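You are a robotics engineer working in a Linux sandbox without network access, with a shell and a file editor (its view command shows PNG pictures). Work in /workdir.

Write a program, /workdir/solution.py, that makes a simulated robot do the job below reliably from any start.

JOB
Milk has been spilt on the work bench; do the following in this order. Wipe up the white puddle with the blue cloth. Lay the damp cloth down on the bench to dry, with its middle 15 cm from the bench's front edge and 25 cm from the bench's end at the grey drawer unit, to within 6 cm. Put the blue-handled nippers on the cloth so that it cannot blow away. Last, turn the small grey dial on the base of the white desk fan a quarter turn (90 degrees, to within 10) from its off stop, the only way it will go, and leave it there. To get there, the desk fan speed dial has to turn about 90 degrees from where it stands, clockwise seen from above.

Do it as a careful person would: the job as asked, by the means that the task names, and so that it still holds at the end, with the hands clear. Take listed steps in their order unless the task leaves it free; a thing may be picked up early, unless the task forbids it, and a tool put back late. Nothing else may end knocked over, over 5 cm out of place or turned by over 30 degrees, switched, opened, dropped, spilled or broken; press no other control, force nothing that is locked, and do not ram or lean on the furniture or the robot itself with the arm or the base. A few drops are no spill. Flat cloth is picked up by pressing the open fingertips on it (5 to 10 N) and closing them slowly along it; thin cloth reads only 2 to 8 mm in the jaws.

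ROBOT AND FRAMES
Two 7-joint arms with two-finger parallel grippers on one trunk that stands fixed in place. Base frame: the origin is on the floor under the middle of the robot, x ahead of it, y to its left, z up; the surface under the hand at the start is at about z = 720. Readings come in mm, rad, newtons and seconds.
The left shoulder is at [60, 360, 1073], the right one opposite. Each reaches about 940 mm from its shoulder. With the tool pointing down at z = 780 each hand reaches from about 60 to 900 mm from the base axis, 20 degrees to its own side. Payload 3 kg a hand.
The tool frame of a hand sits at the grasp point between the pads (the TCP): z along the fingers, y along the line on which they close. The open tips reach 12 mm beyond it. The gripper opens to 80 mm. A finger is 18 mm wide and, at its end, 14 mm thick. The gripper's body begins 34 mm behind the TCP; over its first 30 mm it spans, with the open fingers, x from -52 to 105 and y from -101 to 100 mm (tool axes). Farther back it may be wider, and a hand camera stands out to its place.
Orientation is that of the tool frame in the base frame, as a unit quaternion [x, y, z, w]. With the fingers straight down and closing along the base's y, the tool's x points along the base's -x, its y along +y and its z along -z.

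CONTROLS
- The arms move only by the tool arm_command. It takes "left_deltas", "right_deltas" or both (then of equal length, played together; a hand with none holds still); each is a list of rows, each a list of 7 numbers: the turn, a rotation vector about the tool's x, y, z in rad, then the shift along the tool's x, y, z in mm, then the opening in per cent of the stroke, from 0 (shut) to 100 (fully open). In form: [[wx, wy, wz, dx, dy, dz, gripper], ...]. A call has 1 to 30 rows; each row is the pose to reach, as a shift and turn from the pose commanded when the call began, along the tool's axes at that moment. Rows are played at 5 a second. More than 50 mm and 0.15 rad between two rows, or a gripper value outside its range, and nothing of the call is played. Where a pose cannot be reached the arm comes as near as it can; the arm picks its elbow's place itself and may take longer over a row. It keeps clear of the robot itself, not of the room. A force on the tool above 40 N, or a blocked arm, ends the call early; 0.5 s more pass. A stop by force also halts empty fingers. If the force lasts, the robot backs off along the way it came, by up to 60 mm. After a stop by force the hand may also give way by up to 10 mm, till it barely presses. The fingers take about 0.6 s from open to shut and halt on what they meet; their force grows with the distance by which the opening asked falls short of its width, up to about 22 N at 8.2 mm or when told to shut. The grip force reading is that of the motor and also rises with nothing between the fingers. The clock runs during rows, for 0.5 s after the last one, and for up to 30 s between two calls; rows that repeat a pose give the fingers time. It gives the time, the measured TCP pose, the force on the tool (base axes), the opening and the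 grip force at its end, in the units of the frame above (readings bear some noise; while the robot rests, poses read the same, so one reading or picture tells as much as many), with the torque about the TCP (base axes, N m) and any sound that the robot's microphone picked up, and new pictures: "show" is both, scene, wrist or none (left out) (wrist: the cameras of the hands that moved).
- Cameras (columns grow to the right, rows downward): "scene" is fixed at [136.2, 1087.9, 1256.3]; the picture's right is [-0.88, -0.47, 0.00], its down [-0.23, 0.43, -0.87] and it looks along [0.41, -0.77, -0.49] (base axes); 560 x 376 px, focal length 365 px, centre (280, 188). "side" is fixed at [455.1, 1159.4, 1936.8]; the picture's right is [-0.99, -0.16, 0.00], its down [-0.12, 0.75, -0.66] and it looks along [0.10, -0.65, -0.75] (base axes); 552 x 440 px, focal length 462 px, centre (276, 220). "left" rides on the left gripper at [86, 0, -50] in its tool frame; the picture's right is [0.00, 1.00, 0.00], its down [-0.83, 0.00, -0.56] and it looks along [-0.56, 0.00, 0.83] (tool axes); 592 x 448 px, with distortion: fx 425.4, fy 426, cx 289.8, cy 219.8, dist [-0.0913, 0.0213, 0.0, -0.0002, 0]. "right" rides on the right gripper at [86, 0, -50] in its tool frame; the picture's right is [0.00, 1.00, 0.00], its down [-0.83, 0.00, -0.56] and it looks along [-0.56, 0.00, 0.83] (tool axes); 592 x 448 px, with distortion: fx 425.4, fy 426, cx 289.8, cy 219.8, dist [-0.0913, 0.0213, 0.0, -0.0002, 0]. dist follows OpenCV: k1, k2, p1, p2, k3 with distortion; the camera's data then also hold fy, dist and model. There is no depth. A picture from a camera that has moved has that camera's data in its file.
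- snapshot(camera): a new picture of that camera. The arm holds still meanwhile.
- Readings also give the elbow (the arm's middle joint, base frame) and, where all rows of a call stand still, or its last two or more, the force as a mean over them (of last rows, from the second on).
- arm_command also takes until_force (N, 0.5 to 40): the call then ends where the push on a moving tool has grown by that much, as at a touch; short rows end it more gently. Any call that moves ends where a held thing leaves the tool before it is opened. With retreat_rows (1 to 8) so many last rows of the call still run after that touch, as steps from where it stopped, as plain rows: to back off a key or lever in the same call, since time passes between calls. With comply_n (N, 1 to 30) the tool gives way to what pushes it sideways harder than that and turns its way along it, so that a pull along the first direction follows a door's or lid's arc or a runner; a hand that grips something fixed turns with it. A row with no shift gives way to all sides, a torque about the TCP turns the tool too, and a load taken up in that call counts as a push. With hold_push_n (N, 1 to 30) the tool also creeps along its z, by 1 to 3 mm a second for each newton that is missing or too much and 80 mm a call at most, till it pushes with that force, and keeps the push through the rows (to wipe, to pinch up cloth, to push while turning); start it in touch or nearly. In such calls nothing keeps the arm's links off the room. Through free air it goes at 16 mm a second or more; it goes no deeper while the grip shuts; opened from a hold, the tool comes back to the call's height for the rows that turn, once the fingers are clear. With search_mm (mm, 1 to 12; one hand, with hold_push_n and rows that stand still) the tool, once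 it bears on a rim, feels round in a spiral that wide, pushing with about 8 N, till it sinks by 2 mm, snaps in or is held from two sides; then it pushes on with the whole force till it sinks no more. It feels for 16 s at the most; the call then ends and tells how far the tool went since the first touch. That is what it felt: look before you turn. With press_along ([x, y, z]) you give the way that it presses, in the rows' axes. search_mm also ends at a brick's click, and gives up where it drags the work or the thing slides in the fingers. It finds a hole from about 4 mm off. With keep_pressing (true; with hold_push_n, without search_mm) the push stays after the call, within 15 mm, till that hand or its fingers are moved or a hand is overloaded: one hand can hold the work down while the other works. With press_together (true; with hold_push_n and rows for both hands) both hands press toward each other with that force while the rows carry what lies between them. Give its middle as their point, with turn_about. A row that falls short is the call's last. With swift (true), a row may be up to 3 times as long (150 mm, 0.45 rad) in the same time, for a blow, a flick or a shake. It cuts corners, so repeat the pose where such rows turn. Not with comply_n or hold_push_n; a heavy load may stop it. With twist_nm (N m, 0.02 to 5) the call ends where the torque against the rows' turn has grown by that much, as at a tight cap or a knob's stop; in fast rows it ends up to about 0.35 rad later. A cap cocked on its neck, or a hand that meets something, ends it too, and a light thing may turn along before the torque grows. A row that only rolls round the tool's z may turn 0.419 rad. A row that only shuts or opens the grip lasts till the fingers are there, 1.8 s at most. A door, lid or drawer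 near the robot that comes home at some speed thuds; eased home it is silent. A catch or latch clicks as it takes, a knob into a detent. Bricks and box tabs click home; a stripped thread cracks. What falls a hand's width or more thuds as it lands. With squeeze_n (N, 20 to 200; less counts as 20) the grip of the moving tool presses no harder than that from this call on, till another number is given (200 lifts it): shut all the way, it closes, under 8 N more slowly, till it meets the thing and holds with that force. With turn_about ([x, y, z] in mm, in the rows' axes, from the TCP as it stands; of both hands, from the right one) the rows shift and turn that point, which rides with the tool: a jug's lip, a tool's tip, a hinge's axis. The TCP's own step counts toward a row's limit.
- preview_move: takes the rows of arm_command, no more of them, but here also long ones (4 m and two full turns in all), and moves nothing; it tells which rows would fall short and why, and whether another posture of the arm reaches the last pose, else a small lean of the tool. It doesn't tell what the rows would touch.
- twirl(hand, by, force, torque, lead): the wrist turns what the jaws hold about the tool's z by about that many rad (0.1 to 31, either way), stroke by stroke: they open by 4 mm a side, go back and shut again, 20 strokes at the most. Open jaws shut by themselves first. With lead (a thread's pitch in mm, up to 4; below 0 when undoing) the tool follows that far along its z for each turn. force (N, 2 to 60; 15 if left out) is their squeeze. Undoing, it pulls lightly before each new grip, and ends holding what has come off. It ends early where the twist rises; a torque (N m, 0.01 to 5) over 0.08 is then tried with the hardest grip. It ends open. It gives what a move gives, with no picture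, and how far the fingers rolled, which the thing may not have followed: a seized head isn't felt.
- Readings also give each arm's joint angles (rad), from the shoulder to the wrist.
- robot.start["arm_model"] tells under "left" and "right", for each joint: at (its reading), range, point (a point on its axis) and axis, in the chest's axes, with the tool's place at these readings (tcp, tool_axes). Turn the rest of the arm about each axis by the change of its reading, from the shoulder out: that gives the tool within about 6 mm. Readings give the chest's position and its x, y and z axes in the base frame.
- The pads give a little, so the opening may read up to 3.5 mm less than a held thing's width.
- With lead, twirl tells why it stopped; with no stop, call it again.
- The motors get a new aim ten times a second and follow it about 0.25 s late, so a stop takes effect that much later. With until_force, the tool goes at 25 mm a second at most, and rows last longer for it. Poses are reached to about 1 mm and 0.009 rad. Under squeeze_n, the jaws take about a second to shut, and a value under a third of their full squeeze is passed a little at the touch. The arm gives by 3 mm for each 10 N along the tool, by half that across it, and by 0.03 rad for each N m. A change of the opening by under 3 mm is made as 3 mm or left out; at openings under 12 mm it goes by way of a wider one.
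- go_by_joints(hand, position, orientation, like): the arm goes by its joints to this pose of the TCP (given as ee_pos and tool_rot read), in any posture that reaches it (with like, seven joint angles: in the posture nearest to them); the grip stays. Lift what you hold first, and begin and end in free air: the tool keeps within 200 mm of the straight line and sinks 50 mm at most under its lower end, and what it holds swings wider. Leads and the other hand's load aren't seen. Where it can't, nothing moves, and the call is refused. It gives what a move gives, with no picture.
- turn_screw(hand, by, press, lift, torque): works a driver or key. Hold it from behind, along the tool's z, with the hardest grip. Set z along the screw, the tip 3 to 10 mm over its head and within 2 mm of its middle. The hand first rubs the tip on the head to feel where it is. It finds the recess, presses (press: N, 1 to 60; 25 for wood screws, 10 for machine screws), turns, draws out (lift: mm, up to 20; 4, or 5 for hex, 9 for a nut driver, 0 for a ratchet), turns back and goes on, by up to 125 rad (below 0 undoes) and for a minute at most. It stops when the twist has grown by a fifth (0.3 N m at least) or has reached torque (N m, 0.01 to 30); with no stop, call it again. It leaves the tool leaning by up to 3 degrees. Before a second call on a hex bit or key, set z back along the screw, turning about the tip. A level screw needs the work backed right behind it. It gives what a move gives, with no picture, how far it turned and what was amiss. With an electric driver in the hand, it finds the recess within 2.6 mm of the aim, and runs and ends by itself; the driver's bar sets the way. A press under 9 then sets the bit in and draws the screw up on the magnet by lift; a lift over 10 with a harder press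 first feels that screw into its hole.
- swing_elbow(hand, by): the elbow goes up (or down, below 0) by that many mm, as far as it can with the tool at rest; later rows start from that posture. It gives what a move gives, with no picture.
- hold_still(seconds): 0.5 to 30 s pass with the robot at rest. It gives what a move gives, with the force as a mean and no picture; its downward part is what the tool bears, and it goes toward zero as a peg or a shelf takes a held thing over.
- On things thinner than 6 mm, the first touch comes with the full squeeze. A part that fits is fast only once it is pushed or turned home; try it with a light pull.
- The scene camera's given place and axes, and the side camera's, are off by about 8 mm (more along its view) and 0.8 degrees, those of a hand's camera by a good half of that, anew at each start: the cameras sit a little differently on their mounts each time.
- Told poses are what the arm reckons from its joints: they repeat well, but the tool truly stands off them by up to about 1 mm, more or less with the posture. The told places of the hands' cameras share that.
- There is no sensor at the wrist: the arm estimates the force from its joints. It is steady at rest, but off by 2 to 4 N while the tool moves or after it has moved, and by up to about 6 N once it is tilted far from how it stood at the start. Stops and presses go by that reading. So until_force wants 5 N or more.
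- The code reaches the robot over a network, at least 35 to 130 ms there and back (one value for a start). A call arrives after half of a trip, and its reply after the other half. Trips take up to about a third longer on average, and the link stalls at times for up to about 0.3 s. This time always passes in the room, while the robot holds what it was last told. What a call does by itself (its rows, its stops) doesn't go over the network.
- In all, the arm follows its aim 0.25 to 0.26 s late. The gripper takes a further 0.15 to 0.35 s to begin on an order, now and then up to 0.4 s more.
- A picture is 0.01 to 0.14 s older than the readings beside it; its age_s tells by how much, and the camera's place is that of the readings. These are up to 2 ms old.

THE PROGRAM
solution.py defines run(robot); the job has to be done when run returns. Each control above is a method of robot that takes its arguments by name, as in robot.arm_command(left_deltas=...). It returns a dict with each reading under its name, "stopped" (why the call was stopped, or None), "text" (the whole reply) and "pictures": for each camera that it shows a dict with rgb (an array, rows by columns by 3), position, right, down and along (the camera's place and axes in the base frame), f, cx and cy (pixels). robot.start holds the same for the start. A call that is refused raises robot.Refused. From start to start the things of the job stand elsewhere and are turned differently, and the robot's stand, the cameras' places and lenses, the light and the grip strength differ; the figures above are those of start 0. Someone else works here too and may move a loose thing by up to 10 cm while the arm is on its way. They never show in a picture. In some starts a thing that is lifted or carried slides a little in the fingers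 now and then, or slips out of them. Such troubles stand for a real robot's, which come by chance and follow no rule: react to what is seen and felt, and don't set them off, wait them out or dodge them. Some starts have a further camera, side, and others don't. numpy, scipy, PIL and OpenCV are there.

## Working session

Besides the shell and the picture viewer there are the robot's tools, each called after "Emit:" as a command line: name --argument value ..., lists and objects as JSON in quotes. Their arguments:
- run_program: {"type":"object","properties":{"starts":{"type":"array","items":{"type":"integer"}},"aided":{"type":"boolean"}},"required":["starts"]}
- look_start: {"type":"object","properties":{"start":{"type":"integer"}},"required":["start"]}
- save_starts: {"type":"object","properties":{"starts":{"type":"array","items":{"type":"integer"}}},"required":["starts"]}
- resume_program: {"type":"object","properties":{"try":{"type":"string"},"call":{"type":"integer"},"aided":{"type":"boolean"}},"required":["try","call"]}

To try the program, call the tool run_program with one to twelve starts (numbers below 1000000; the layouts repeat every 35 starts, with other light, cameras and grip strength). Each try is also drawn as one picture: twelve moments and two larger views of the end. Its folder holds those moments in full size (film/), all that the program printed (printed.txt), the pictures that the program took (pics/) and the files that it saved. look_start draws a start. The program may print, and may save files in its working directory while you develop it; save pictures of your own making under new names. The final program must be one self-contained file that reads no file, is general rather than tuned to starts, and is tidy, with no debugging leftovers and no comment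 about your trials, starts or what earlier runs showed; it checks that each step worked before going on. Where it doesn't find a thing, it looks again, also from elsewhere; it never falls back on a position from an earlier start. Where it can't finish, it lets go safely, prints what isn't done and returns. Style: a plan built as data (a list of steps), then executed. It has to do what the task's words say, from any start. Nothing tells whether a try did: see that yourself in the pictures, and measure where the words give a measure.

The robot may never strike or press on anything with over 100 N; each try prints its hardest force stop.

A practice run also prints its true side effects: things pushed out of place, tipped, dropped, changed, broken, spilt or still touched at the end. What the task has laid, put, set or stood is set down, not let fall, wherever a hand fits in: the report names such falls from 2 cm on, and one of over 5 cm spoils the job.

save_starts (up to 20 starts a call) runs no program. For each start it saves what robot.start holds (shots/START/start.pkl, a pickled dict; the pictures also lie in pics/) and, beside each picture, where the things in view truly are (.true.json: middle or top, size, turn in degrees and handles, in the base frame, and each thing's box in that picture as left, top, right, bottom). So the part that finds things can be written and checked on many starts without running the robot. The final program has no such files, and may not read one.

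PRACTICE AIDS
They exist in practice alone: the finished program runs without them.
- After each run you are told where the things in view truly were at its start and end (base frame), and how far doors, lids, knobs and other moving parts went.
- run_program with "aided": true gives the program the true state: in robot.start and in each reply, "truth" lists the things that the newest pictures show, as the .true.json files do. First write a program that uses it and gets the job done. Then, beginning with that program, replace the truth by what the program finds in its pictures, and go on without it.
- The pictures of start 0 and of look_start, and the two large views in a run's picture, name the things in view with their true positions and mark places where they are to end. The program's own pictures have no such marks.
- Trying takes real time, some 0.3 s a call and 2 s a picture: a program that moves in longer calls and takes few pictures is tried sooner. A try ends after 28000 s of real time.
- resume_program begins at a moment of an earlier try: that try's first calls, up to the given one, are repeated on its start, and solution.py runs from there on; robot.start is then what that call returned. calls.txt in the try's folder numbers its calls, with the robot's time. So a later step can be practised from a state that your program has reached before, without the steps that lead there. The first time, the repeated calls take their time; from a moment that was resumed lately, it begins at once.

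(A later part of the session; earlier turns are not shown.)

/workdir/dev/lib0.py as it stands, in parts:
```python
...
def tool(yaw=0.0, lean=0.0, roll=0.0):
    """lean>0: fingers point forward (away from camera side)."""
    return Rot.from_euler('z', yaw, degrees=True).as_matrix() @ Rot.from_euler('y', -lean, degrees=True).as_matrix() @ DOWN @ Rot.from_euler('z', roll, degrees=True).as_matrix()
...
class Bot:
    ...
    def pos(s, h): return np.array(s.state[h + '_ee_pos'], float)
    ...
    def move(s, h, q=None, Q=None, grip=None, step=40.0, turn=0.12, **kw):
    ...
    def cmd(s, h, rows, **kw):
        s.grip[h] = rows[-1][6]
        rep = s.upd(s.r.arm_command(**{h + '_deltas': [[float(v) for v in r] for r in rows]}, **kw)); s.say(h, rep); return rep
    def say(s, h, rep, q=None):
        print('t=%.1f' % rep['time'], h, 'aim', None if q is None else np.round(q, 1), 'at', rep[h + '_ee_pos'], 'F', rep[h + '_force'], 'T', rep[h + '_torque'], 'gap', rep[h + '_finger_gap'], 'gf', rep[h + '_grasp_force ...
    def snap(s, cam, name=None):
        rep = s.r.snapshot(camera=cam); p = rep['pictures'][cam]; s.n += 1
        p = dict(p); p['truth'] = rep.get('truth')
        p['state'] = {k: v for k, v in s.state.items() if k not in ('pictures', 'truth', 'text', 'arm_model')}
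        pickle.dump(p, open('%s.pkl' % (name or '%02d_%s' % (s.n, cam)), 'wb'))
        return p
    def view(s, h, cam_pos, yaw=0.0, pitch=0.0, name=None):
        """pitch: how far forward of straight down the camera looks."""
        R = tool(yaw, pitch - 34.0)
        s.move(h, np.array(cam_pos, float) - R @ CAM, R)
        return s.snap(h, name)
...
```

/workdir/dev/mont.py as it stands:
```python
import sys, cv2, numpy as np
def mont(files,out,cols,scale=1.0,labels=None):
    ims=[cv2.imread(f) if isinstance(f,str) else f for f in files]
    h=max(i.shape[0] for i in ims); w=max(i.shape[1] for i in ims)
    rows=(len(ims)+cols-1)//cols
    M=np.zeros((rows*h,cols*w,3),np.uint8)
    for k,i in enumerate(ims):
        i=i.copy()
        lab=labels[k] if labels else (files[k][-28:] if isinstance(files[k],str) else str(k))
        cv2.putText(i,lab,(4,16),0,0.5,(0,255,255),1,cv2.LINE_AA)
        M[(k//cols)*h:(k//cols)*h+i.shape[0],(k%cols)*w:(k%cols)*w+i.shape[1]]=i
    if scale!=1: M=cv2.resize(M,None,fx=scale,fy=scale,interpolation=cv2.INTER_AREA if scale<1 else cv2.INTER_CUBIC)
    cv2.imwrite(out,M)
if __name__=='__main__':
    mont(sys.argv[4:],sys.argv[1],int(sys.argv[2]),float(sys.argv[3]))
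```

```bash
cd /workdir; ls runs/003_start1 runs/003_start1/*/; head -5 runs/003_start1/printed.txt; cat runs/003_start1/calls.txt | head -30; cat > dev/pk.py <<'E'
import sys,pickle,cv2
sys.path.insert(0,'/workdir/dev')
from mont import mont
out,cols,scale=sys.argv[1],int(sys.argv[2]),float(sys.argv[3])
fs=sys.argv[4:]
mont([pickle.load(open(f,'rb'))['rgb'][:,:,::-1] for f in fs],out,cols,scale,[f[-24:] for f in fs])
E
R=runs/003_start1; python3 dev/pk.py view/a.png 3 1 $R/{L1,R1,R2,R3,D1,D2,D3,D4,D5}.pkl;  python3 dev/pk.py view/b.png 2 1 $R/{F1,F2,10_scene,11_side}.pkl
```

```text
runs/003_start1:
10_scene.pkl
11_side.pkl
D1.pkl
D2.pkl
D3.pkl
D4.pkl
D5.pkl
F1.pkl
F2.pkl
L1.pkl
R1.pkl
R2.pkl
R3.pkl
calls.txt
film
film.png
pics
printed.txt
solution.py

runs/003_start1/film/:
00_0s.png
01_0s.png
02_5s.png
03_5s.png
04_10s.png
05_10s.png
06_16s.png
07_16s.png
08_16s.png
09_16s.png
10_20s.png
11_20s.png

runs/003_start1/pics/:
000_left.json
000_left.png
000_right.json
000_right.png
000_scene.json
000_scene.png
000_side.json
000_side.png
002_left.json
002_left.png
004_right.json
004_right.png
006_right.json
006_right.png
009_right.json
009_right.png
011_right.json
011_right.png
014_right.json
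014_right.png
016_right.json
016_right.png
018_right.json
018_right.png
021_right.json
021_right.png
022_scene.json
022_scene.png
023_side.json
023_side.png
025_right.json
025_right.png
027_right.json
027_right.png
/workdir/runs/003_start1 ['.link', 'solution.py', 'printed.txt', 'pics'] True
t=1.6 left aim [ 493.3  230.  1110.5] at [493.7, 229.7, 1110.6] F [0.6, 1.2, -1.4] T [0.12, 0.05, 0.07] gap 80.0 gf 0.1 stop None
time: 1.6
left_ee_pos: [493.7, 229.7, 1110.6]
left_tool_rot: [0.0, 0.957, -0.001, -0.289]
1 1.6 s arm_command
2 1.6 s snapshot
3 3.2 s arm_command
4 3.2 s snapshot
5 5.0 s arm_command
6 5.0 s snapshot
7 7.2 s arm_command
8 7.3 s snapshot
9 9.0 s arm_command
10 9.1 s snapshot
11 10.2 s arm_command
12 10.3 s snapshot
13 11.3 s arm_command
14 11.3 s snapshot
15 13.1 s arm_command
16 13.1 s snapshot
17 16.0 s arm_command
18 16.0 s snapshot
19 16.1 s snapshot
20 16.2 s snapshot
21 17.9 s arm_command
22 18.0 s snapshot
23 19.9 s arm_command
24 20.0 s snapshot
```

View /workdir/view/a.png

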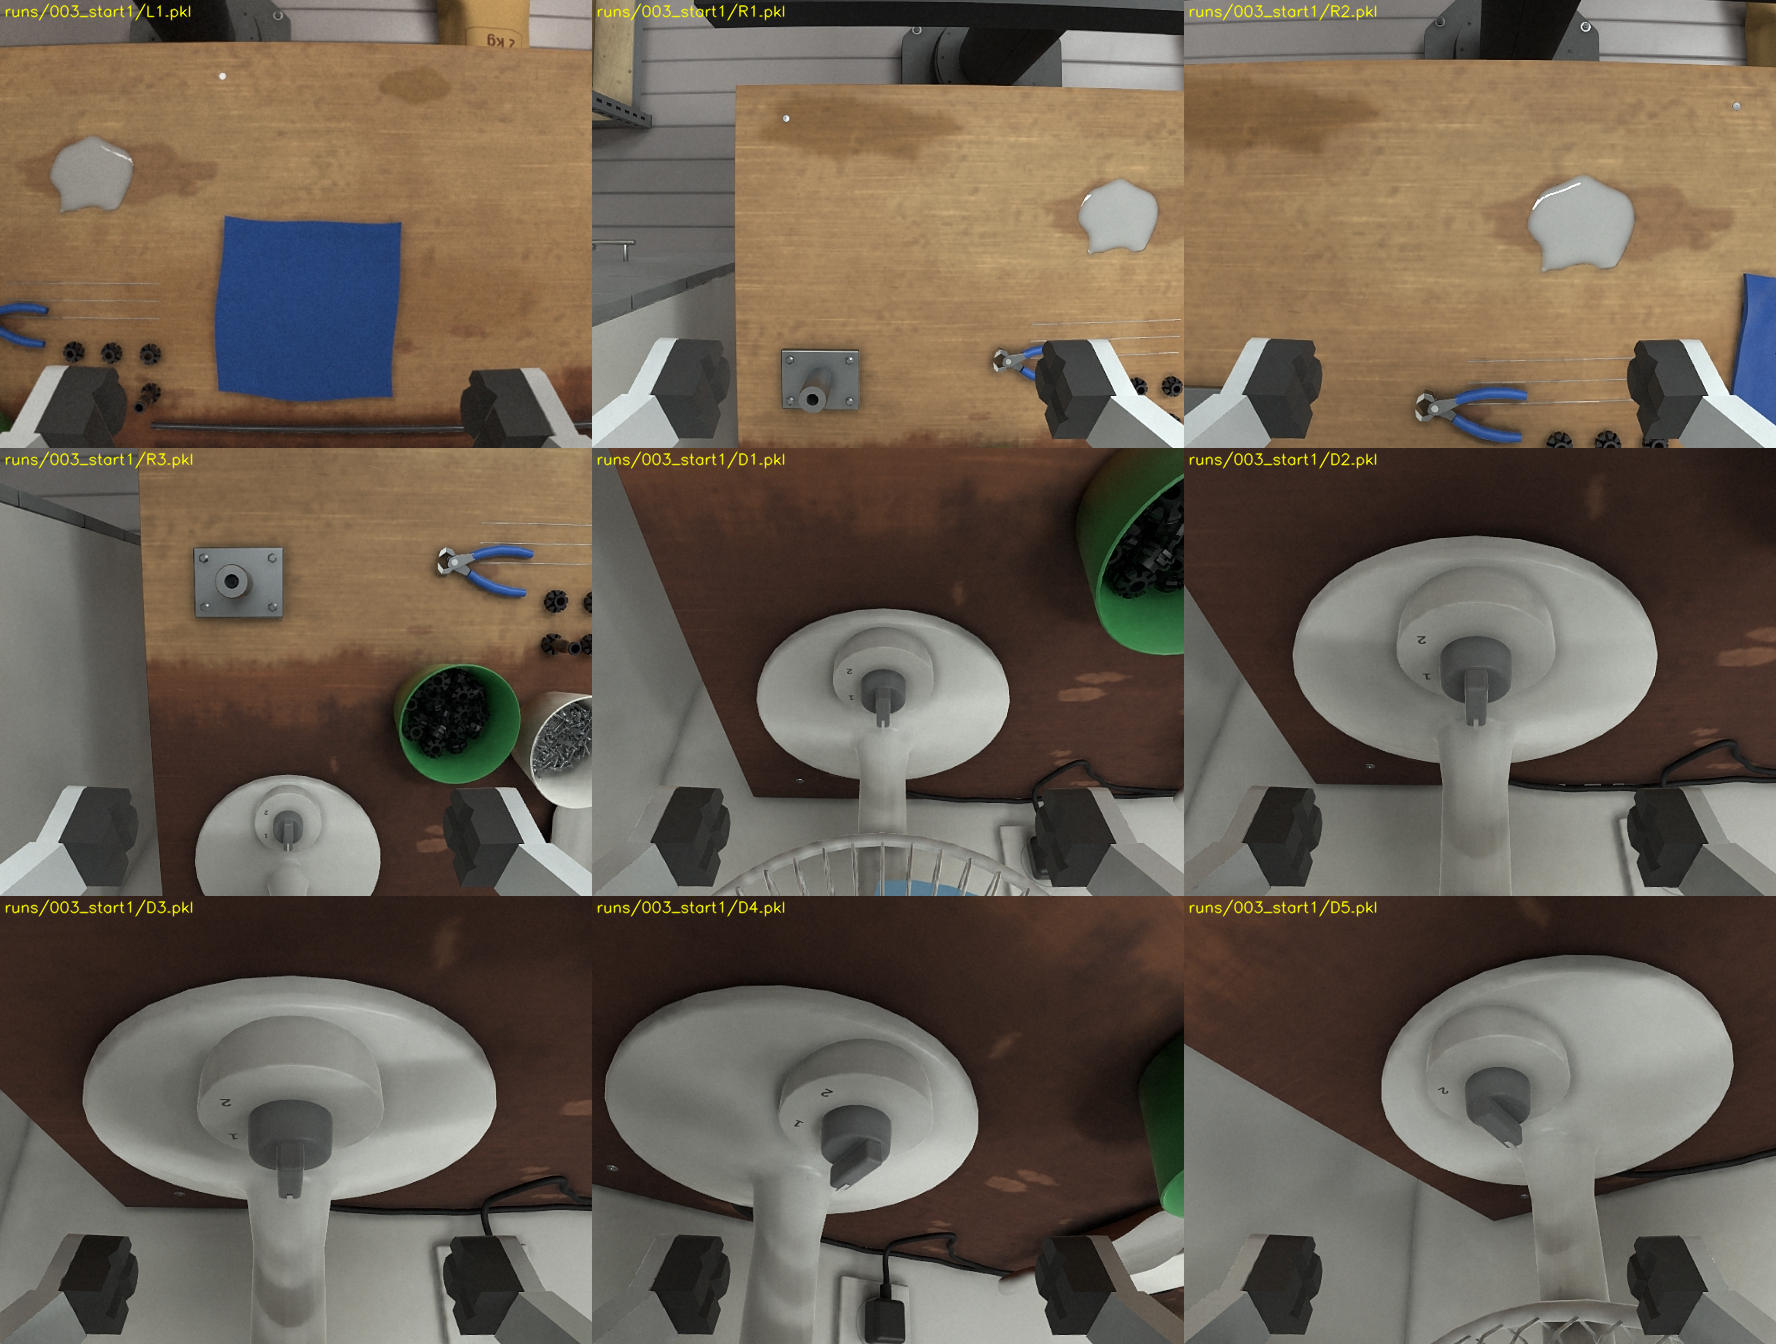

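View /workdir/runs/003_start1/film.png

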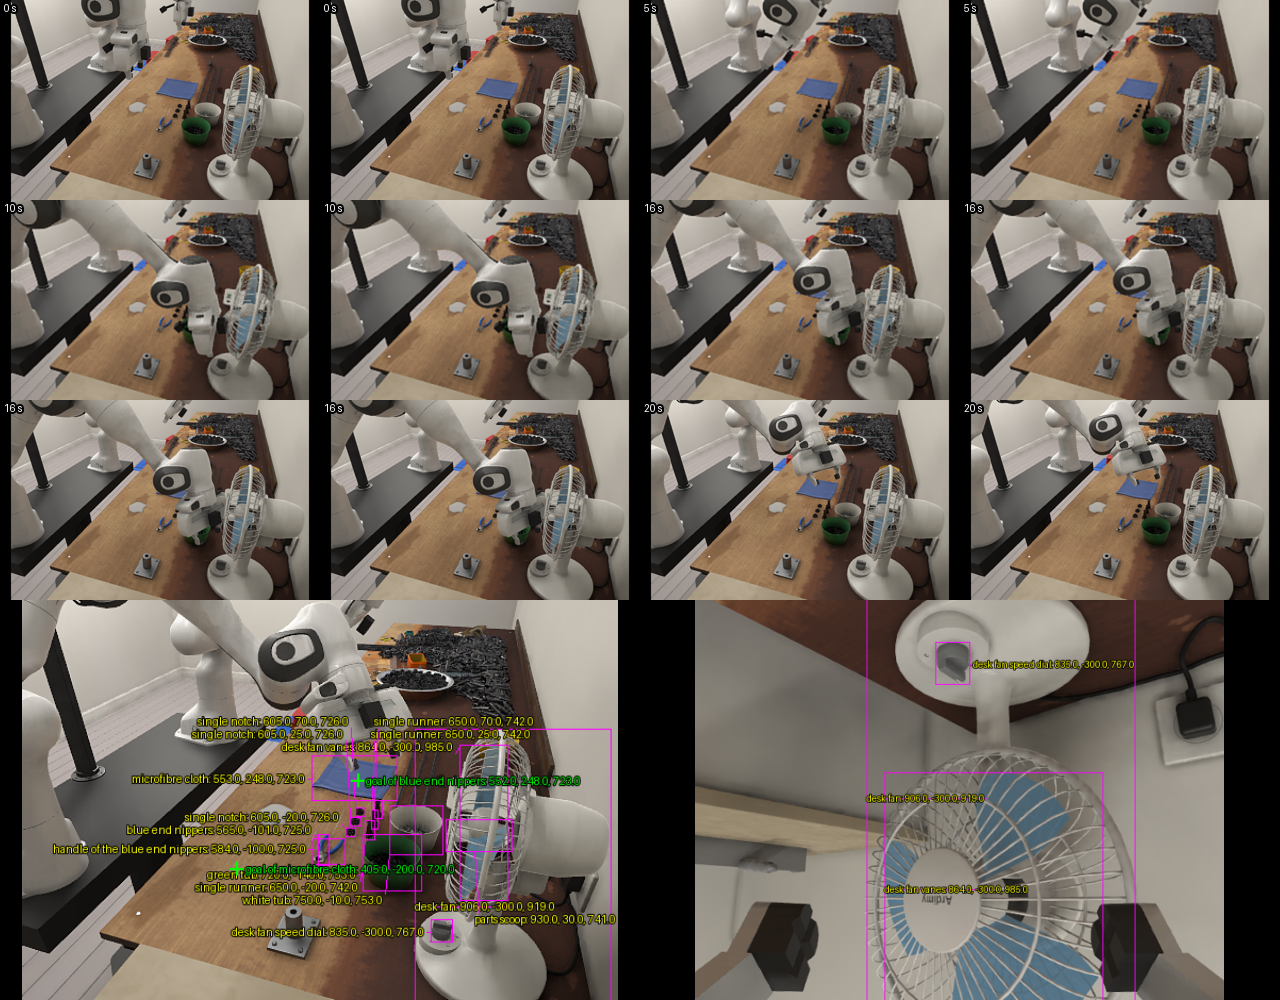

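```bash
cd /workdir; python3 - <<'E'
import pickle
p=pickle.load(open('runs/003_start1/F2.pkl','rb'))
for t in p['truth']:
    if 'fan' in t['name']: print(t)
import json,glob
seen={}
for f in glob.glob('shots/*/pics/000_scene.true.json'):
    for t in json.load(open(f))['things']:
        if t['name'] not in seen: seen[t['name']]=(f,t)
for k,v in seen.items(): print(v)
E
cat > dev/e2.py <<'E'
def run(robot):
    b = Bot(robot)
    b.move('right', [480, -200, 900], tool(0,0))
    # left camera looks along -y at the right hand
    b.view('left', [480, 250, 1100], yaw=-90, pitch=60)
    b.view('left', [480, 180, 960], yaw=-90, pitch=90, name='H1')
    b.move('right', [480, -200, 900], tool(90,0))
    b.snap('left','H2')
    b.move('right', [480, -200, 900], tool(-90,0))
    b.snap('left','H3')
    b.move('right', [480, -200, 900], tool(0,0), grip=0)
    b.snap('right','C1')
    b.snap('left','H4')
    b.move('right', [400, -300, 1000], tool(0,0), grip=100)
    b.view('left', [600, 200, 1100], yaw=-90, pitch=60)
    b.view('left', [835, 150, 950], yaw=-90, pitch=85, name='S1')
    b.view('left', [835, -20, 900], yaw=-90, pitch=80, name='S2')
    b.view('left', [835, 150, 950], yaw=-90, pitch=85)
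E
cat dev/lib0.py dev/e2.py > solution.py
```

```text
{'name': 'desk fan speed dial', 'centre': [835.0, -300.0, 767.0], 'handles': [[835.0, -300.0, 766.0]], 'moves': 'turns', 'axis': [0.0, 0.0, -1.0], 'pivot': [835.0, -300.0, 756.0], 'now': 0.0, 'shut_open': [0.0, 120.0]}
{'name': 'desk fan vanes', 'centre': [864.0, -300.0, 985.0], 'moves': 'turns', 'axis': [1.0, 0.0, 0.0], 'pivot': [891.0, -300.0, 985.0], 'now': 0.0, 'shut_open': [0.0, 180.0]}
{'name': 'desk fan', 'centre': [906.0, -300.0, 919.0], 'size': [268.0, 220.0, 399.0], 'yaw': -90.0, 'tilt': 0, 'foot_top_z': [720.0, 1119.0], 'handles': [[901.0, -300.0, 857.0]]}
('shots/3/pics/000_scene.true.json', {'name': 'microfibre cloth', 'centre': [552.0, 248.0, 723.0], 'corners': [[652.0, 345.0, 724.0], [453.0, 352.0, 725.0], [448.0, 155.0, 723.0], [646.0, 148.0, 723.0]], 'top_z': 727.0, 'own_corners': [[453.0, 352.0, 725.0], [448.0, 155.0, 723.0], [646.0, 148.0, 723.0], [652.0, 345.0, 724.0]], 'lies_open': 1.0, 'box': [249, 165, 334, 213]})
('shots/3/pics/000_scene.true.json', {'name': 'bare front of the bench', 'top': [375.0, 130.0, 720.0], 'size': [1100.0, 240.0], 'yaw': -90.0})
('shots/3/pics/000_scene.true.json', {'name': 'blue end nippers', 'centre': [413.0, -256.0, 725.0], 'size': [100.0, 29.0, 10.0], 'yaw': -165.0, 'tilt': 0, 'foot_top_z': [720.0, 730.0], 'box': [367, 134, 392, 138]})
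('shots/3/pics/000_scene.true.json', {'name': 'desk fan speed dial', 'centre': [835.0, -300.0, 767.0], 'handles': [[835.0, -300.0, 766.0]], 'moves': 'turns', 'axis': [0.0, 0.0, -1.0], 'pivot': [835.0, -300.0, 756.0], 'now': 0.0, 'shut_open': [0.0, 120.0], 'box': [289, 101, 296, 109]})
('shots/3/pics/000_scene.true.json', {'name': 'desk fan vanes', 'centre': [863.0, -300.0, 985.0], 'moves': 'turns', 'axis': [1.0, 0.0, 0.0], 'pivot': [890.0, -300.0, 985.0], 'now': 0.0, 'shut_open': [0.0, 180.0], 'box': [278, 48, 301, 82]})
('shots/3/pics/000_scene.true.json', {'name': 'single runner', 'centre': [650.0, 70.0, 742.0], 'size': [22.0, 22.0, 44.0], 'yaw': -90.0, 'tilt': 0, 'foot_top_z': [720.0, 763.0], 'box': [288, 145, 294, 158]})
('shots/3/pics/000_scene.true.json', {'name': 'single notch', 'centre': [605.0, 70.0, 726.0], 'size': [24.0, 24.0, 13.0], 'yaw': -90.0, 'tilt': 0, 'foot_top_z': [720.0, 733.0]})
('shots/3/pics/000_scene.true.json', {'name': 'spare end of the long tie wire', 'centre': [565.0, 71.0, 720.0], 'moves': 'turns', 'axis': [-1.0, -0.01, 0.0], 'pivot': [565.0, 62.0, 720.0], 'now': 0.0, 'shut_open': [-130.0, 130.0]})
('shots/39/pics/000_scene.true.json', {'name': 'shaft with a handle', 'centre': [688.0, 400.0, 728.0], 'size': [8.0, 8.0, 560.0], 'yaw': -177.0, 'tilt': 89, 'foot_top_z': [719.0, 737.0], 'box': [260, 132, 319, 196]})
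('shots/23/pics/000_scene.true.json', {'name': 'handle of the blue end nippers', 'centre': [527.0, -254.0, 725.0], 'moves': 'turns', 'axis': [0.0, 0.0, -1.0], 'pivot': [509.0, -220.0, 725.0], 'now': 15.0, 'shut_open': [0.0, 15.0], 'box': [276, 258, 321, 276]})
('shots/8/pics/000_scene.true.json', {'name': 'green tub', 'centre': [670.0, -190.0, 753.0], 'size': [116.0, 113.0, 65.0], 'yaw': -90.0, 'tilt': 0, 'foot_top_z': [720.0, 785.0], 'box': [197, 150, 232, 178]})
('shots/17/pics/000_scene.true.json', {'name': 'desk fan', 'centre': [855.0, -350.0, 919.0], 'size': [268.0, 220.0, 399.0], 'yaw': -90.0, 'tilt': 0, 'foot_top_z': [720.0, 1119.0], 'handles': [[850.0, -350.0, 857.0]], 'box': [100, 58, 175, 186]})
('shots/26/pics/000_scene.true.json', {'name': 'umbrella shaft', 'centre': [723.0, 350.0, 724.0], 'size': [8.0, 8.0, 560.0], 'yaw': 0.0, 'tilt': 90, 'foot_top_z': [718.0, 729.0], 'box': [138, 165, 282, 232]})
('shots/27/pics/000_scene.true.json', {'name': 'white tub', 'centre': [700.0, -10.0, 753.0], 'size': [116.0, 113.0, 65.0], 'yaw': -90.0, 'tilt': 0, 'foot_top_z': [720.0, 785.0], 'box': [359, 236, 414, 261]})
('shots/21/pics/000_scene.true.json', {'name': 'parts scale tare button', 'centre': [784.0, 165.0, 739.0], 'handles': [[784.0, 165.0, 741.0]], 'moves': 'slides', 'axis': [0.0, 0.0, -1.0], 'now': -0.0, 'shut_open': [0.0, 2.0]})
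```

Emit:
run_program --starts '[1]' --aided true

```text
start 1: the program ran to its end; ended at 28 s after 21 calls; force stops 0; side effects: none; picture: runs/004_start1/film.png
truly, at the start (base frame, mm): microfibre cloth middle [553.0, 248.0, 723.0], its own corners [[453.0, 351.0, 725.0], [448.0, 154.0, 723.0], [646.0, 148.0, 723.0], [652.0, 345.0, 724.0]], 100% lying open; bare front of the bench top [375.0, 130.0, 720.0], turned -90.0 degrees; blue end nippers middle [565.0, -101.0, 725.0], turned 91.0 degrees; desk fan speed dial middle [835.0, -300.0, 767.0], turned to 0.0 degrees (shut 0.0, open 120.0); spare end of the long tie wire middle [527.0, -96.0, 720.0], turned to 0.0 degrees (shut -130.0, open 130.0); handle of the blue end nippers middle [584.0, -100.0, 725.0], turned to 15.0 degrees (shut 0.0, open 15.0); spare end of the long tie wire middle [527.0, -79.0, 720.0], turned to 0.0 degrees (shut -130.0, open 130.0); spare end of the long tie wire middle [527.0, -61.0, 720.0], turned -89.0 degrees; spare end of the long tie wire middle [547.0, -61.0, 720.0], turned -89.0 degrees; desk fan vanes middle [863.0, -300.0, 985.0], turned to 0.0 degrees (shut 0.0, open 180.0); green tub middle [720.0, -140.0, 753.0], turned -90.0 degrees; single notch middle [605.0, -20.0, 726.0], turned -60.0 degrees; single runner middle [650.0, 70.0, 742.0], turned -90.0 degrees; single runner middle [650.0, -20.0, 742.0], turned -50.0 degrees; single notch middle [605.0, 70.0, 726.0], turned -90.0 degrees; spare end of the long tie wire middle [565.0, 71.0, 720.0], turned to 0.0 degrees (shut -130.0, open 130.0)
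truly, at the end (base frame, mm): microfibre cloth middle [553.0, 248.0, 723.0], its own corners [[453.0, 351.0, 725.0], [448.0, 154.0, 723.0], [646.0, 148.0, 723.0], [652.0, 345.0, 724.0]], 100% lying open; bare front of the bench top [375.0, 130.0, 720.0], turned -90.0 degrees; blue end nippers middle [565.0, -101.0, 725.0], turned 91.0 degrees; desk fan speed dial middle [835.0, -300.0, 767.0], turned to 0.0 degrees (shut 0.0, open 120.0); handle of the blue end nippers middle [584.0, -100.0, 725.0], turned to 15.0 degrees (shut 0.0, open 15.0); white tub middle [750.0, -10.0, 753.0], turned -90.0 degrees; parts scoop middle [930.0, 30.0, 741.0], turned -2.0 degrees; parts scale tare button middle [834.0, 165.0, 739.0], slid to -0.0 (shut 0.0, open 2.0); single notch middle [605.0, -20.0, 726.0], turned -60.0 degrees; green tub middle [720.0, -140.0, 753.0], turned -90.0 degrees; single runner middle [650.0, -20.0, 742.0], turned -50.0 degrees; single notch middle [605.0, 25.0, 726.0], turned -75.0 degrees; single runner middle [650.0, 70.0, 742.0], turned -90.0 degrees; single runner middle [650.0, 25.0, 742.0], turned -70.0 degrees; parts scale middle [920.0, 220.0, 729.0], turned -90.0 degrees; desk fan cord middle [1042.0, 68.0, 724.0]
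truly, parts that move: desk fan speed dial turns from 0 (shut) to 120 (open) degrees: 0 at the start, 0 to 0 on the way, 0 at the end; spare end of the long tie wire turns from -130 (shut) to 130 (open) degrees: 0 at the start, 0 to 0 on the way, 0 at the end; handle of the blue end nippers turns from 0 (shut) to 15 (open) degrees: 15 at the start, 15 to 15 on the way, 15 at the end; spare end of the long tie wire turns from -130 (shut) to 130 (open) degrees: 0 at the start, 0 to 0 on the way, 0 at the end; desk fan vanes turns from 0 (shut) to 180 (open) degrees: 0 at the start, 0 to 0 on the way, 0 at the end; spare end of the long tie wire turns from -130 (shut) to 130 (open) degrees: 0 at the start, 0 to 0 on the way, 0 at the end; spare end of the long tie wire turns from -130 (shut) to 130 (open) degrees: -0 at the start, -0 to -0 on the way, -0 at the end; parts scale tare button slides from 0 (shut) to 2 (open) mm: -0 at the start, -0 to -0 on the way, -0 at the end
t=1.4 right aim [ 480. -200.  900.] at [479.7, -200.3, 899.7] F [-0.1, 0.6, 2.4] T [-0.06, 0.12, 0.19] gap 80.0 gf 0.1 stop None
t=4.7 left aim [ 480.   150.8 1092.8] at [479.9, 150.4, 1092.4] F [1.5, 1.7, -0.3] T [-0.07, 0.14, 0.11] gap 80.0 gf 0.0 stop None
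t=6.3 left aim [ 480.    90.5 1003.3] at [479.7, 90.2, 1004.1] F [2.1, 2.7, -1.4] T [-0.35, -0.04, 0.09] gap 80.0 gf 0.2 stop None
t=9.8 right aim [ 480. -200.  900.] at [480.7, -199.7, 900.0] F [-0.6, 0.0, 0.7] T [0.02, 0.01, 0.02] gap 80.0 gf 0.0 stop None
t=18.0 right aim [ 480. -200.  900.] at [480.3, -200.1, 900.0] F [-1.3, -0.5, 1.2] T [0.1, -0.22, -0.03] gap 80.0 gf 0.1 stop None
t=19.4 right aim [ 480. -200.  900.] at [479.6, -199.6, 899.7] F [0.0, -1.1, 0.1] T [0.12, 0.14, 0.13] gap 0.0 gf 16.9 stop None
t=20.8 right aim [ 400. -300. 1000.] at [478.5, -199.0, 900.5] F [-0.1, 0.2, -0.4] T [-0.15, 0.01, 0.19] gap 80.0 gf 0.1 stop None
t=22.5 left aim [ 600.   100.8 1092.8] at [600.5, 101.5, 1092.2] F [-0.1, 0.8, -1.9] T [0.0, -0.13, 0.21] gap 80.0 gf 0.0 stop None
t=24.6 left aim [835.   57.  985.4] at [834.7, 55.0, 986.5] F [2.3, 1.9, -0.3] T [0.04, -0.09, 0.03] gap 80.0 gf 0.0 stop None
t=26.4 left aim [ 835.  -115.7  927.1] at [834.7, -13.7, 962.0] F [1.7, 1.6, -2.1] T [-0.15, 0.08, 0.11] gap 80.0 gf 0.1 stop None
t=27.7 left aim [835.   57.  985.4] at [834.8, 57.0, 985.3] F [1.6, 2.5, -1.2] T [-0.19, -0.03, 0.13] gap 80.0 gf 0.2 stop None
```

```bash
cd /workdir; R=runs/004_start1; python3 dev/pk.py view/a.png 3 1 $R/{H1,H2,H3,C1,S1,S2}.pkl; python3 - <<'E'
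import pickle
for n in ['H1','H2','H3','S1','S2']:
    p=pickle.load(open(f'runs/004_start1/{n}.pkl','rb')); print(n,p['position'],p['along'],p['right'],p['state']['right_ee_pos'],p['state']['right_tool_rot'])
E
tail -5 $R/printed.txt
```

```text
H1 [480.5 179.4 960.6] [ 9.0e-04 -1.0e+00  3.8e-03] [1.e+00 9.e-04 7.e-04] [479.6, -200.3, 900.1] [0.0, 1.0, 0.0, 0.0]
H2 [480.4 179.6 960.9] [ 0.0013 -1.      0.0031] [ 1.0e+00  1.3e-03 -3.0e-04] [480.7, -199.7, 900.0] [0.708, -0.706, -0.001, 0.002]
H3 [480.8 179.7 960.7] [ 0.0013 -1.      0.0031] [ 1.0e+00  1.3e-03 -4.0e-04] [480.3, -200.1, 900.0] [0.707, 0.707, 0.003, 0.002]
S1 [836.1 148.3 950.6] [-0.0066 -0.9961 -0.0879] [ 1.     -0.0069  0.0026] [478.7, -198.9, 900.5] [0.634, 0.773, 0.001, 0.005]
S2 [835.5  80.1 930.2] [ 9.000e-04 -9.932e-01 -1.164e-01] [1.e+00 8.e-04 1.e-03] [478.4, -198.9, 900.6] [0.634, 0.773, 0.001, 0.005]
t=20.8 right aim [ 400. -300. 1000.] at [478.5, -199.0, 900.5] F [-0.1, 0.2, -0.4] T [-0.15, 0.01, 0.19] gap 80.0 gf 0.1 stop None
t=22.5 left aim [ 600.   100.8 1092.8] at [600.5, 101.5, 1092.2] F [-0.1, 0.8, -1.9] T [0.0, -0.13, 0.21] gap 80.0 gf 0.0 stop None
t=24.6 left aim [835.   57.  985.4] at [834.7, 55.0, 986.5] F [2.3, 1.9, -0.3] T [0.04, -0.09, 0.03] gap 80.0 gf 0.0 stop None
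t=26.4 left aim [ 835.  -115.7  927.1] at [834.7, -13.7, 962.0] F [1.7, 1.6, -2.1] T [-0.15, 0.08, 0.11] gap 80.0 gf 0.1 stop None
t=27.7 left aim [835.   57.  985.4] at [834.8, 57.0, 985.3] F [1.6, 2.5, -1.2] T [-0.19, -0.03, 0.13] gap 80.0 gf 0.2 stop None
```

View /workdir/view/a.png

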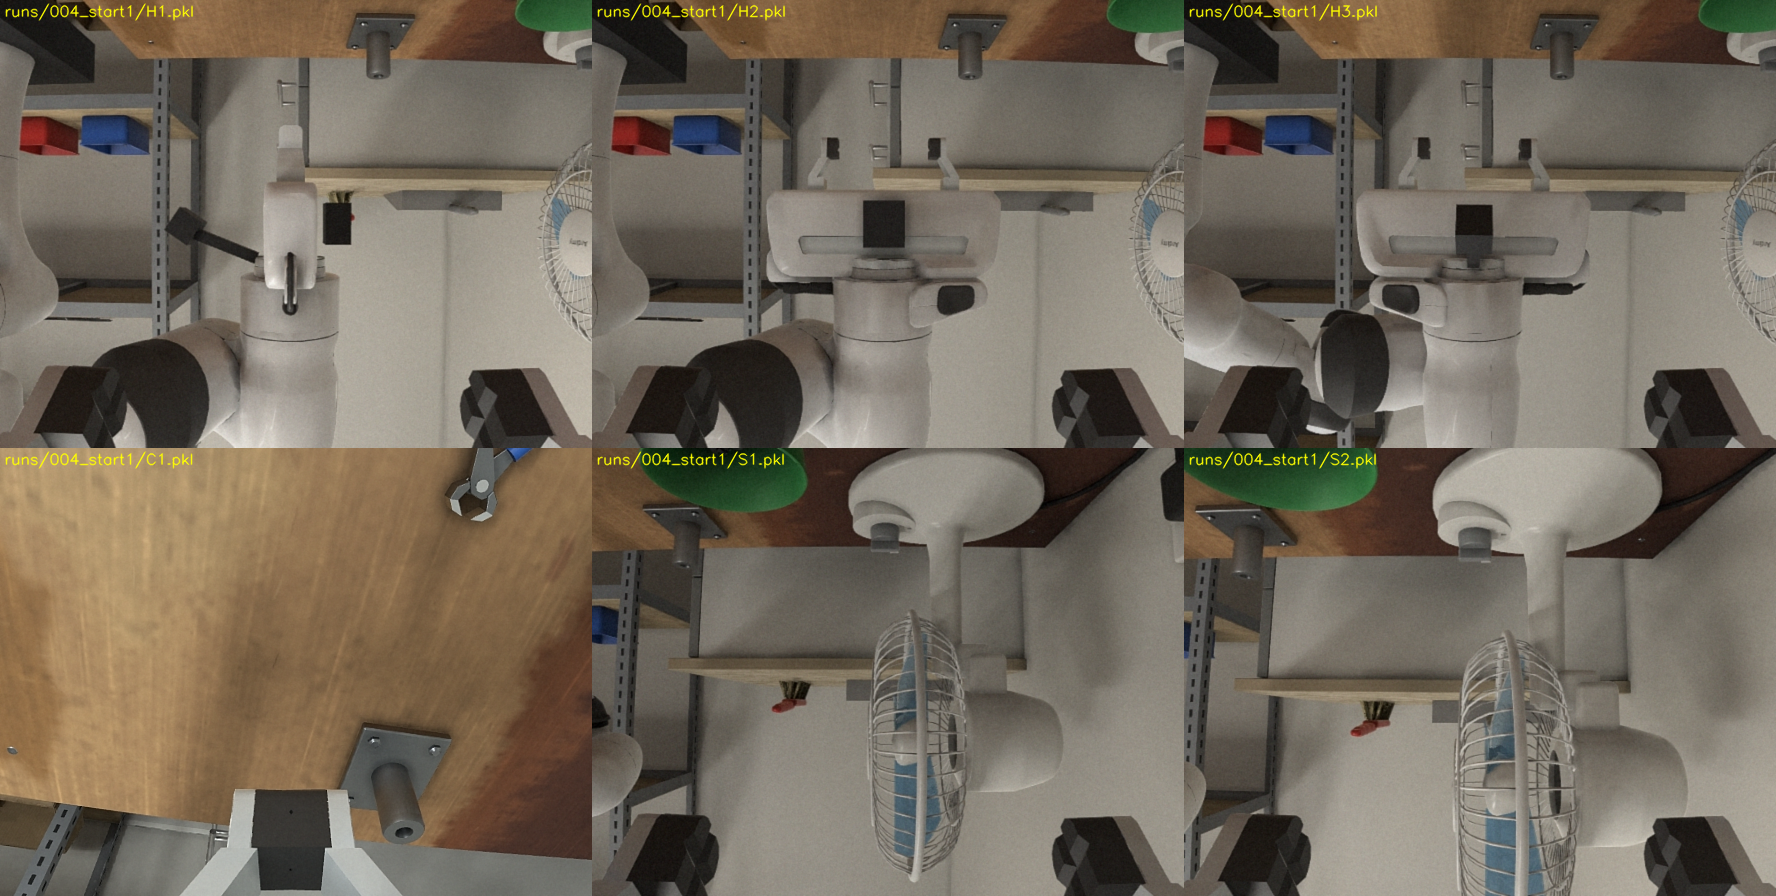

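```bash
cd /workdir; cat > dev/geo.py <<'E'
import numpy as np, cv2, pickle
def proj(p,P):
    d=np.asarray(P,float)-p['position']; z=d@p['along']; x=d@p['right']/z; y=d@p['down']/z
    if 'dist' in p:
        k1,k2,p1,p2,k3=p['dist']; r=x*x+y*y; s=1+k1*r+k2*r*r+k3*r**3
        x,y=x*s+2*p1*x*y+p2*(r+2*x*x), y*s+p1*(r+2*y*y)+2*p2*x*y
    return np.stack([p['f']*x+p['cx'],p.get('fy',p['f'])*y+p['cy']],-1)
def plane(p,o,eu,ev,ur,vr,res,grid=20):
    u=np.arange(ur[0],ur[1],res); v=np.arange(vr[1],vr[0],-res)
    U,V=np.meshgrid(u,v); P=np.array(o,float)+U[...,None]*np.array(eu)+V[...,None]*np.array(ev)
    m=(proj(p,P)-0.5).astype(np.float32); im=cv2.remap(p['rgb'][:,:,::-1].copy(),m[...,0],m[...,1],cv2.INTER_CUBIC)
    ov=im.copy()
    if grid:
        for a in range(int(np.ceil(ur[0]/grid))*grid,int(ur[1]),grid):
            x=int((a-ur[0])/res); cv2.line(ov,(x,0),(x,im.shape[0]),(0,255,0),1)
        for a in range(int(np.ceil(vr[0]/grid))*grid,int(vr[1]),grid):
            y=int((vr[1]-a)/res); cv2.line(ov,(0,y),(im.shape[1],y),(0,255,0),1)
        im=cv2.addWeighted(im,0.75,ov,0.25,0)
        for a in range(int(np.ceil(ur[0]/grid))*grid,int(ur[1]),grid):
            cv2.putText(im,str(a),(int((a-ur[0])/res)-10,im.shape[0]-5),0,0.35,(0,255,255),1)
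        for a in range(int(np.ceil(vr[0]/grid))*grid,int(vr[1]),grid):
            cv2.putText(im,str(a),(2,int((vr[1]-a)/res)+4),0,0.35,(0,255,255),1)
    return im
L=lambda f:pickle.load(open(f,'rb'))
E
python3 - <<'E'
import sys; sys.path.insert(0,'dev')
from geo import *; from mont import mont
a=plane(L('runs/004_start1/H1.pkl'),[479.6,-200.3,900.1],[1,0,0],[0,0,1],(-130,110),(-30,230),0.4)
b=plane(L('runs/004_start1/S2.pkl'),[0,-300,0],[1,0,0],[0,0,1],(760,1000),(710,970),0.4)
c=plane(L('runs/004_start1/H2.pkl'),[480.7,-200.3,900.1],[1,0,0],[0,0,1],(-120,120),(-30,230),0.4)
mont([a,b,c],'view/a.png',3)
E
```

```text
(no output)
```

View /workdir/view/a.png

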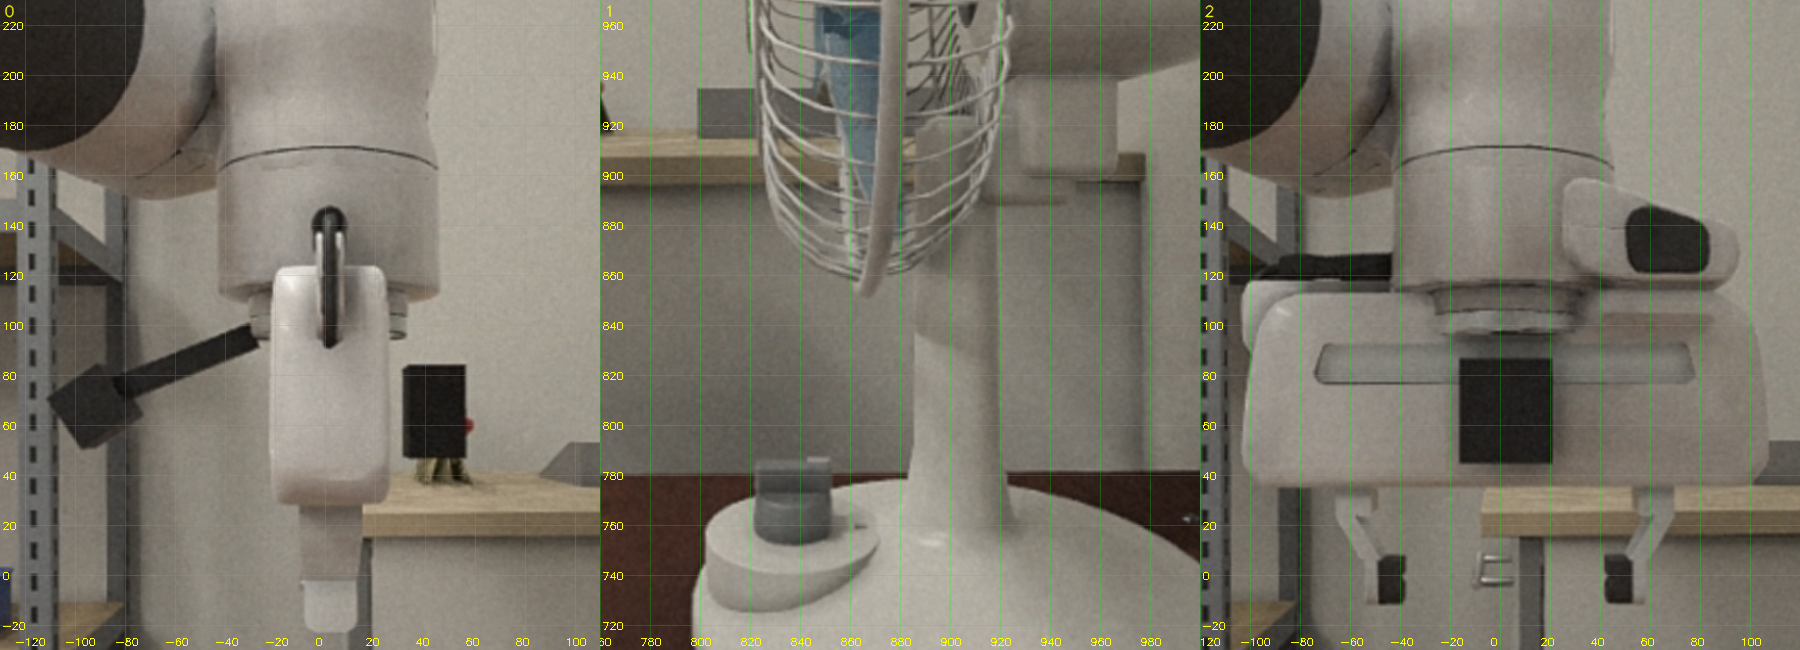

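```bash
cd /workdir; python3 - <<'E'
import pickle
for n in ['D1','D2','D3','D4','D5']:
    p=pickle.load(open(f'runs/003_start1/{n}.pkl','rb'))
    print(n,[ {k:t[k] for k in t if k in('name','pivot','axis','centre','tilt')} for t in p['truth'] if 'fan' in t['name']])
E
python3 - <<'E'
import re
s=open('/workdir/dev/lib0.py').read()
s=s.replace("""'stop', rep['stopped'])
""","""'stop', rep['stopped'])
        for l in rep['text'].split('\\n'):
            if not l.startswith(('time:', 'left_', 'right_', 'chest', 'left joints allow', 'right joints allow')): print('    >>', l)
""")
open('/workdir/dev/lib0.py','w').write(s)
E
cat > dev/e3.py <<'E'
def cloth(b, tag, cam='scene'):
    p = b.snap(cam, tag)
    c = [t for t in p['truth'] if t['name'] == 'microfibre cloth']
    if c: print(tag, {k: c[0][k] for k in ('centre', 'own_corners', 'top_z', 'lies_open')})
def run(robot):
    b = Bot(robot)
    b.move('right', [400, -400, 1000], tool(0,0))
    # press near the front edge of the cloth and drag it flat
    R = tool(0, 0)
    b.move('left', [475, 250, 760], R)
    b.move('left', [475, 250, 725], R, step=5, until_force=6)
    cloth(b, 'A0')
    b.cmd('left', [[0,0,0, 8*k,0,0,100] for k in range(1, 22)], hold_push_n=6)
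    cloth(b, 'A1')
    b.move('left', b.pos('left') + [0,0,60], R)
    R = tool(90, 0)
    b.move('left', [385, 175, 790], R)
    b.move('left', [385, 175, 750], R)
    b.move('left', [385, 175, 725], R, step=5, until_force=6)
    cloth(b, 'A2')
    b.cmd('left', [[0,0,0, 8*k,0,0,100] for k in range(1, 25)], hold_push_n=6)
    cloth(b, 'A3')
    b.cmd('left', [[0,0,0, 8*k,0,0,100] for k in range(1, 31)], hold_push_n=6)
    cloth(b, 'A4')
    b.move('left', b.pos('left') + [0,0,100], R)
    b.view('left', [400, -50, 1150], name='A5')
    cloth(b, 'A6')
E
cat dev/lib0.py dev/e3.py > solution.py
```

```text
D1 [{'name': 'desk fan speed dial', 'centre': [835.0, -300.0, 767.0], 'axis': [0.0, 0.0, -1.0], 'pivot': [835.0, -300.0, 756.0]}, {'name': 'desk fan vanes', 'centre': [863.0, -300.0, 985.0], 'axis': [1.0, 0.0, 0.0], 'pivot': [890.0, -300.0, 985.0]}, {'name': 'desk fan', 'centre': [905.0, -300.0, 919.0], 'tilt': 0}, {'name': 'desk fan plug', 'centre': [1062.0, -130.0, 795.0], 'tilt': 90}]
D2 [{'name': 'desk fan speed dial', 'centre': [838.0, -300.0, 774.0], 'axis': [-0.06, 0.0, -1.0], 'pivot': [837.0, -300.0, 762.0]}, {'name': 'desk fan', 'centre': [917.0, -300.0, 922.0], 'tilt': 3}, {'name': 'desk fan vanes', 'centre': [879.0, -300.0, 990.0], 'axis': [1.0, 0.0, -0.06], 'pivot': [905.0, -300.0, 988.0]}, {'name': 'desk fan plug', 'centre': [1062.0, -130.0, 795.0], 'tilt': 90}]
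D3 [{'name': 'desk fan speed dial', 'centre': [835.0, -300.0, 768.0], 'axis': [0.0, 0.0, -1.0], 'pivot': [835.0, -300.0, 756.0]}, {'name': 'desk fan', 'centre': [906.0, -300.0, 920.0], 'tilt': 0}, {'name': 'desk fan vanes', 'centre': [864.0, -300.0, 985.0], 'axis': [1.0, 0.0, 0.0], 'pivot': [891.0, -300.0, 985.0]}, {'name': 'desk fan plug', 'centre': [1062.0, -130.0, 795.0], 'tilt': 90}]
D4 [{'name': 'desk fan speed dial', 'centre': [835.0, -300.0, 767.0], 'axis': [0.0, 0.0, -1.0], 'pivot': [835.0, -300.0, 756.0]}, {'name': 'desk fan', 'centre': [906.0, -300.0, 919.0], 'tilt': 0}, {'name': 'desk fan vanes', 'centre': [864.0, -300.0, 985.0], 'axis': [1.0, 0.0, 0.0], 'pivot': [891.0, -300.0, 985.0]}, {'name': 'desk fan plug', 'centre': [1062.0, -130.0, 795.0], 'tilt': 90}]
D5 [{'name': 'desk fan speed dial', 'centre': [835.0, -300.0, 767.0], 'axis': [0.0, 0.0, -1.0], 'pivot': [835.0, -300.0, 756.0]}, {'name': 'desk fan', 'centre': [906.0, -300.0, 919.0], 'tilt': 0}, {'name': 'desk fan vanes', 'centre': [864.0, -300.0, 985.0], 'axis': [1.0, 0.0, 0.0], 'pivot': [891.0, -300.0, 985.0]}, {'name': 'desk fan plug', 'centre': [1062.0, -130.0, 795.0], 'tilt': 90}]
```

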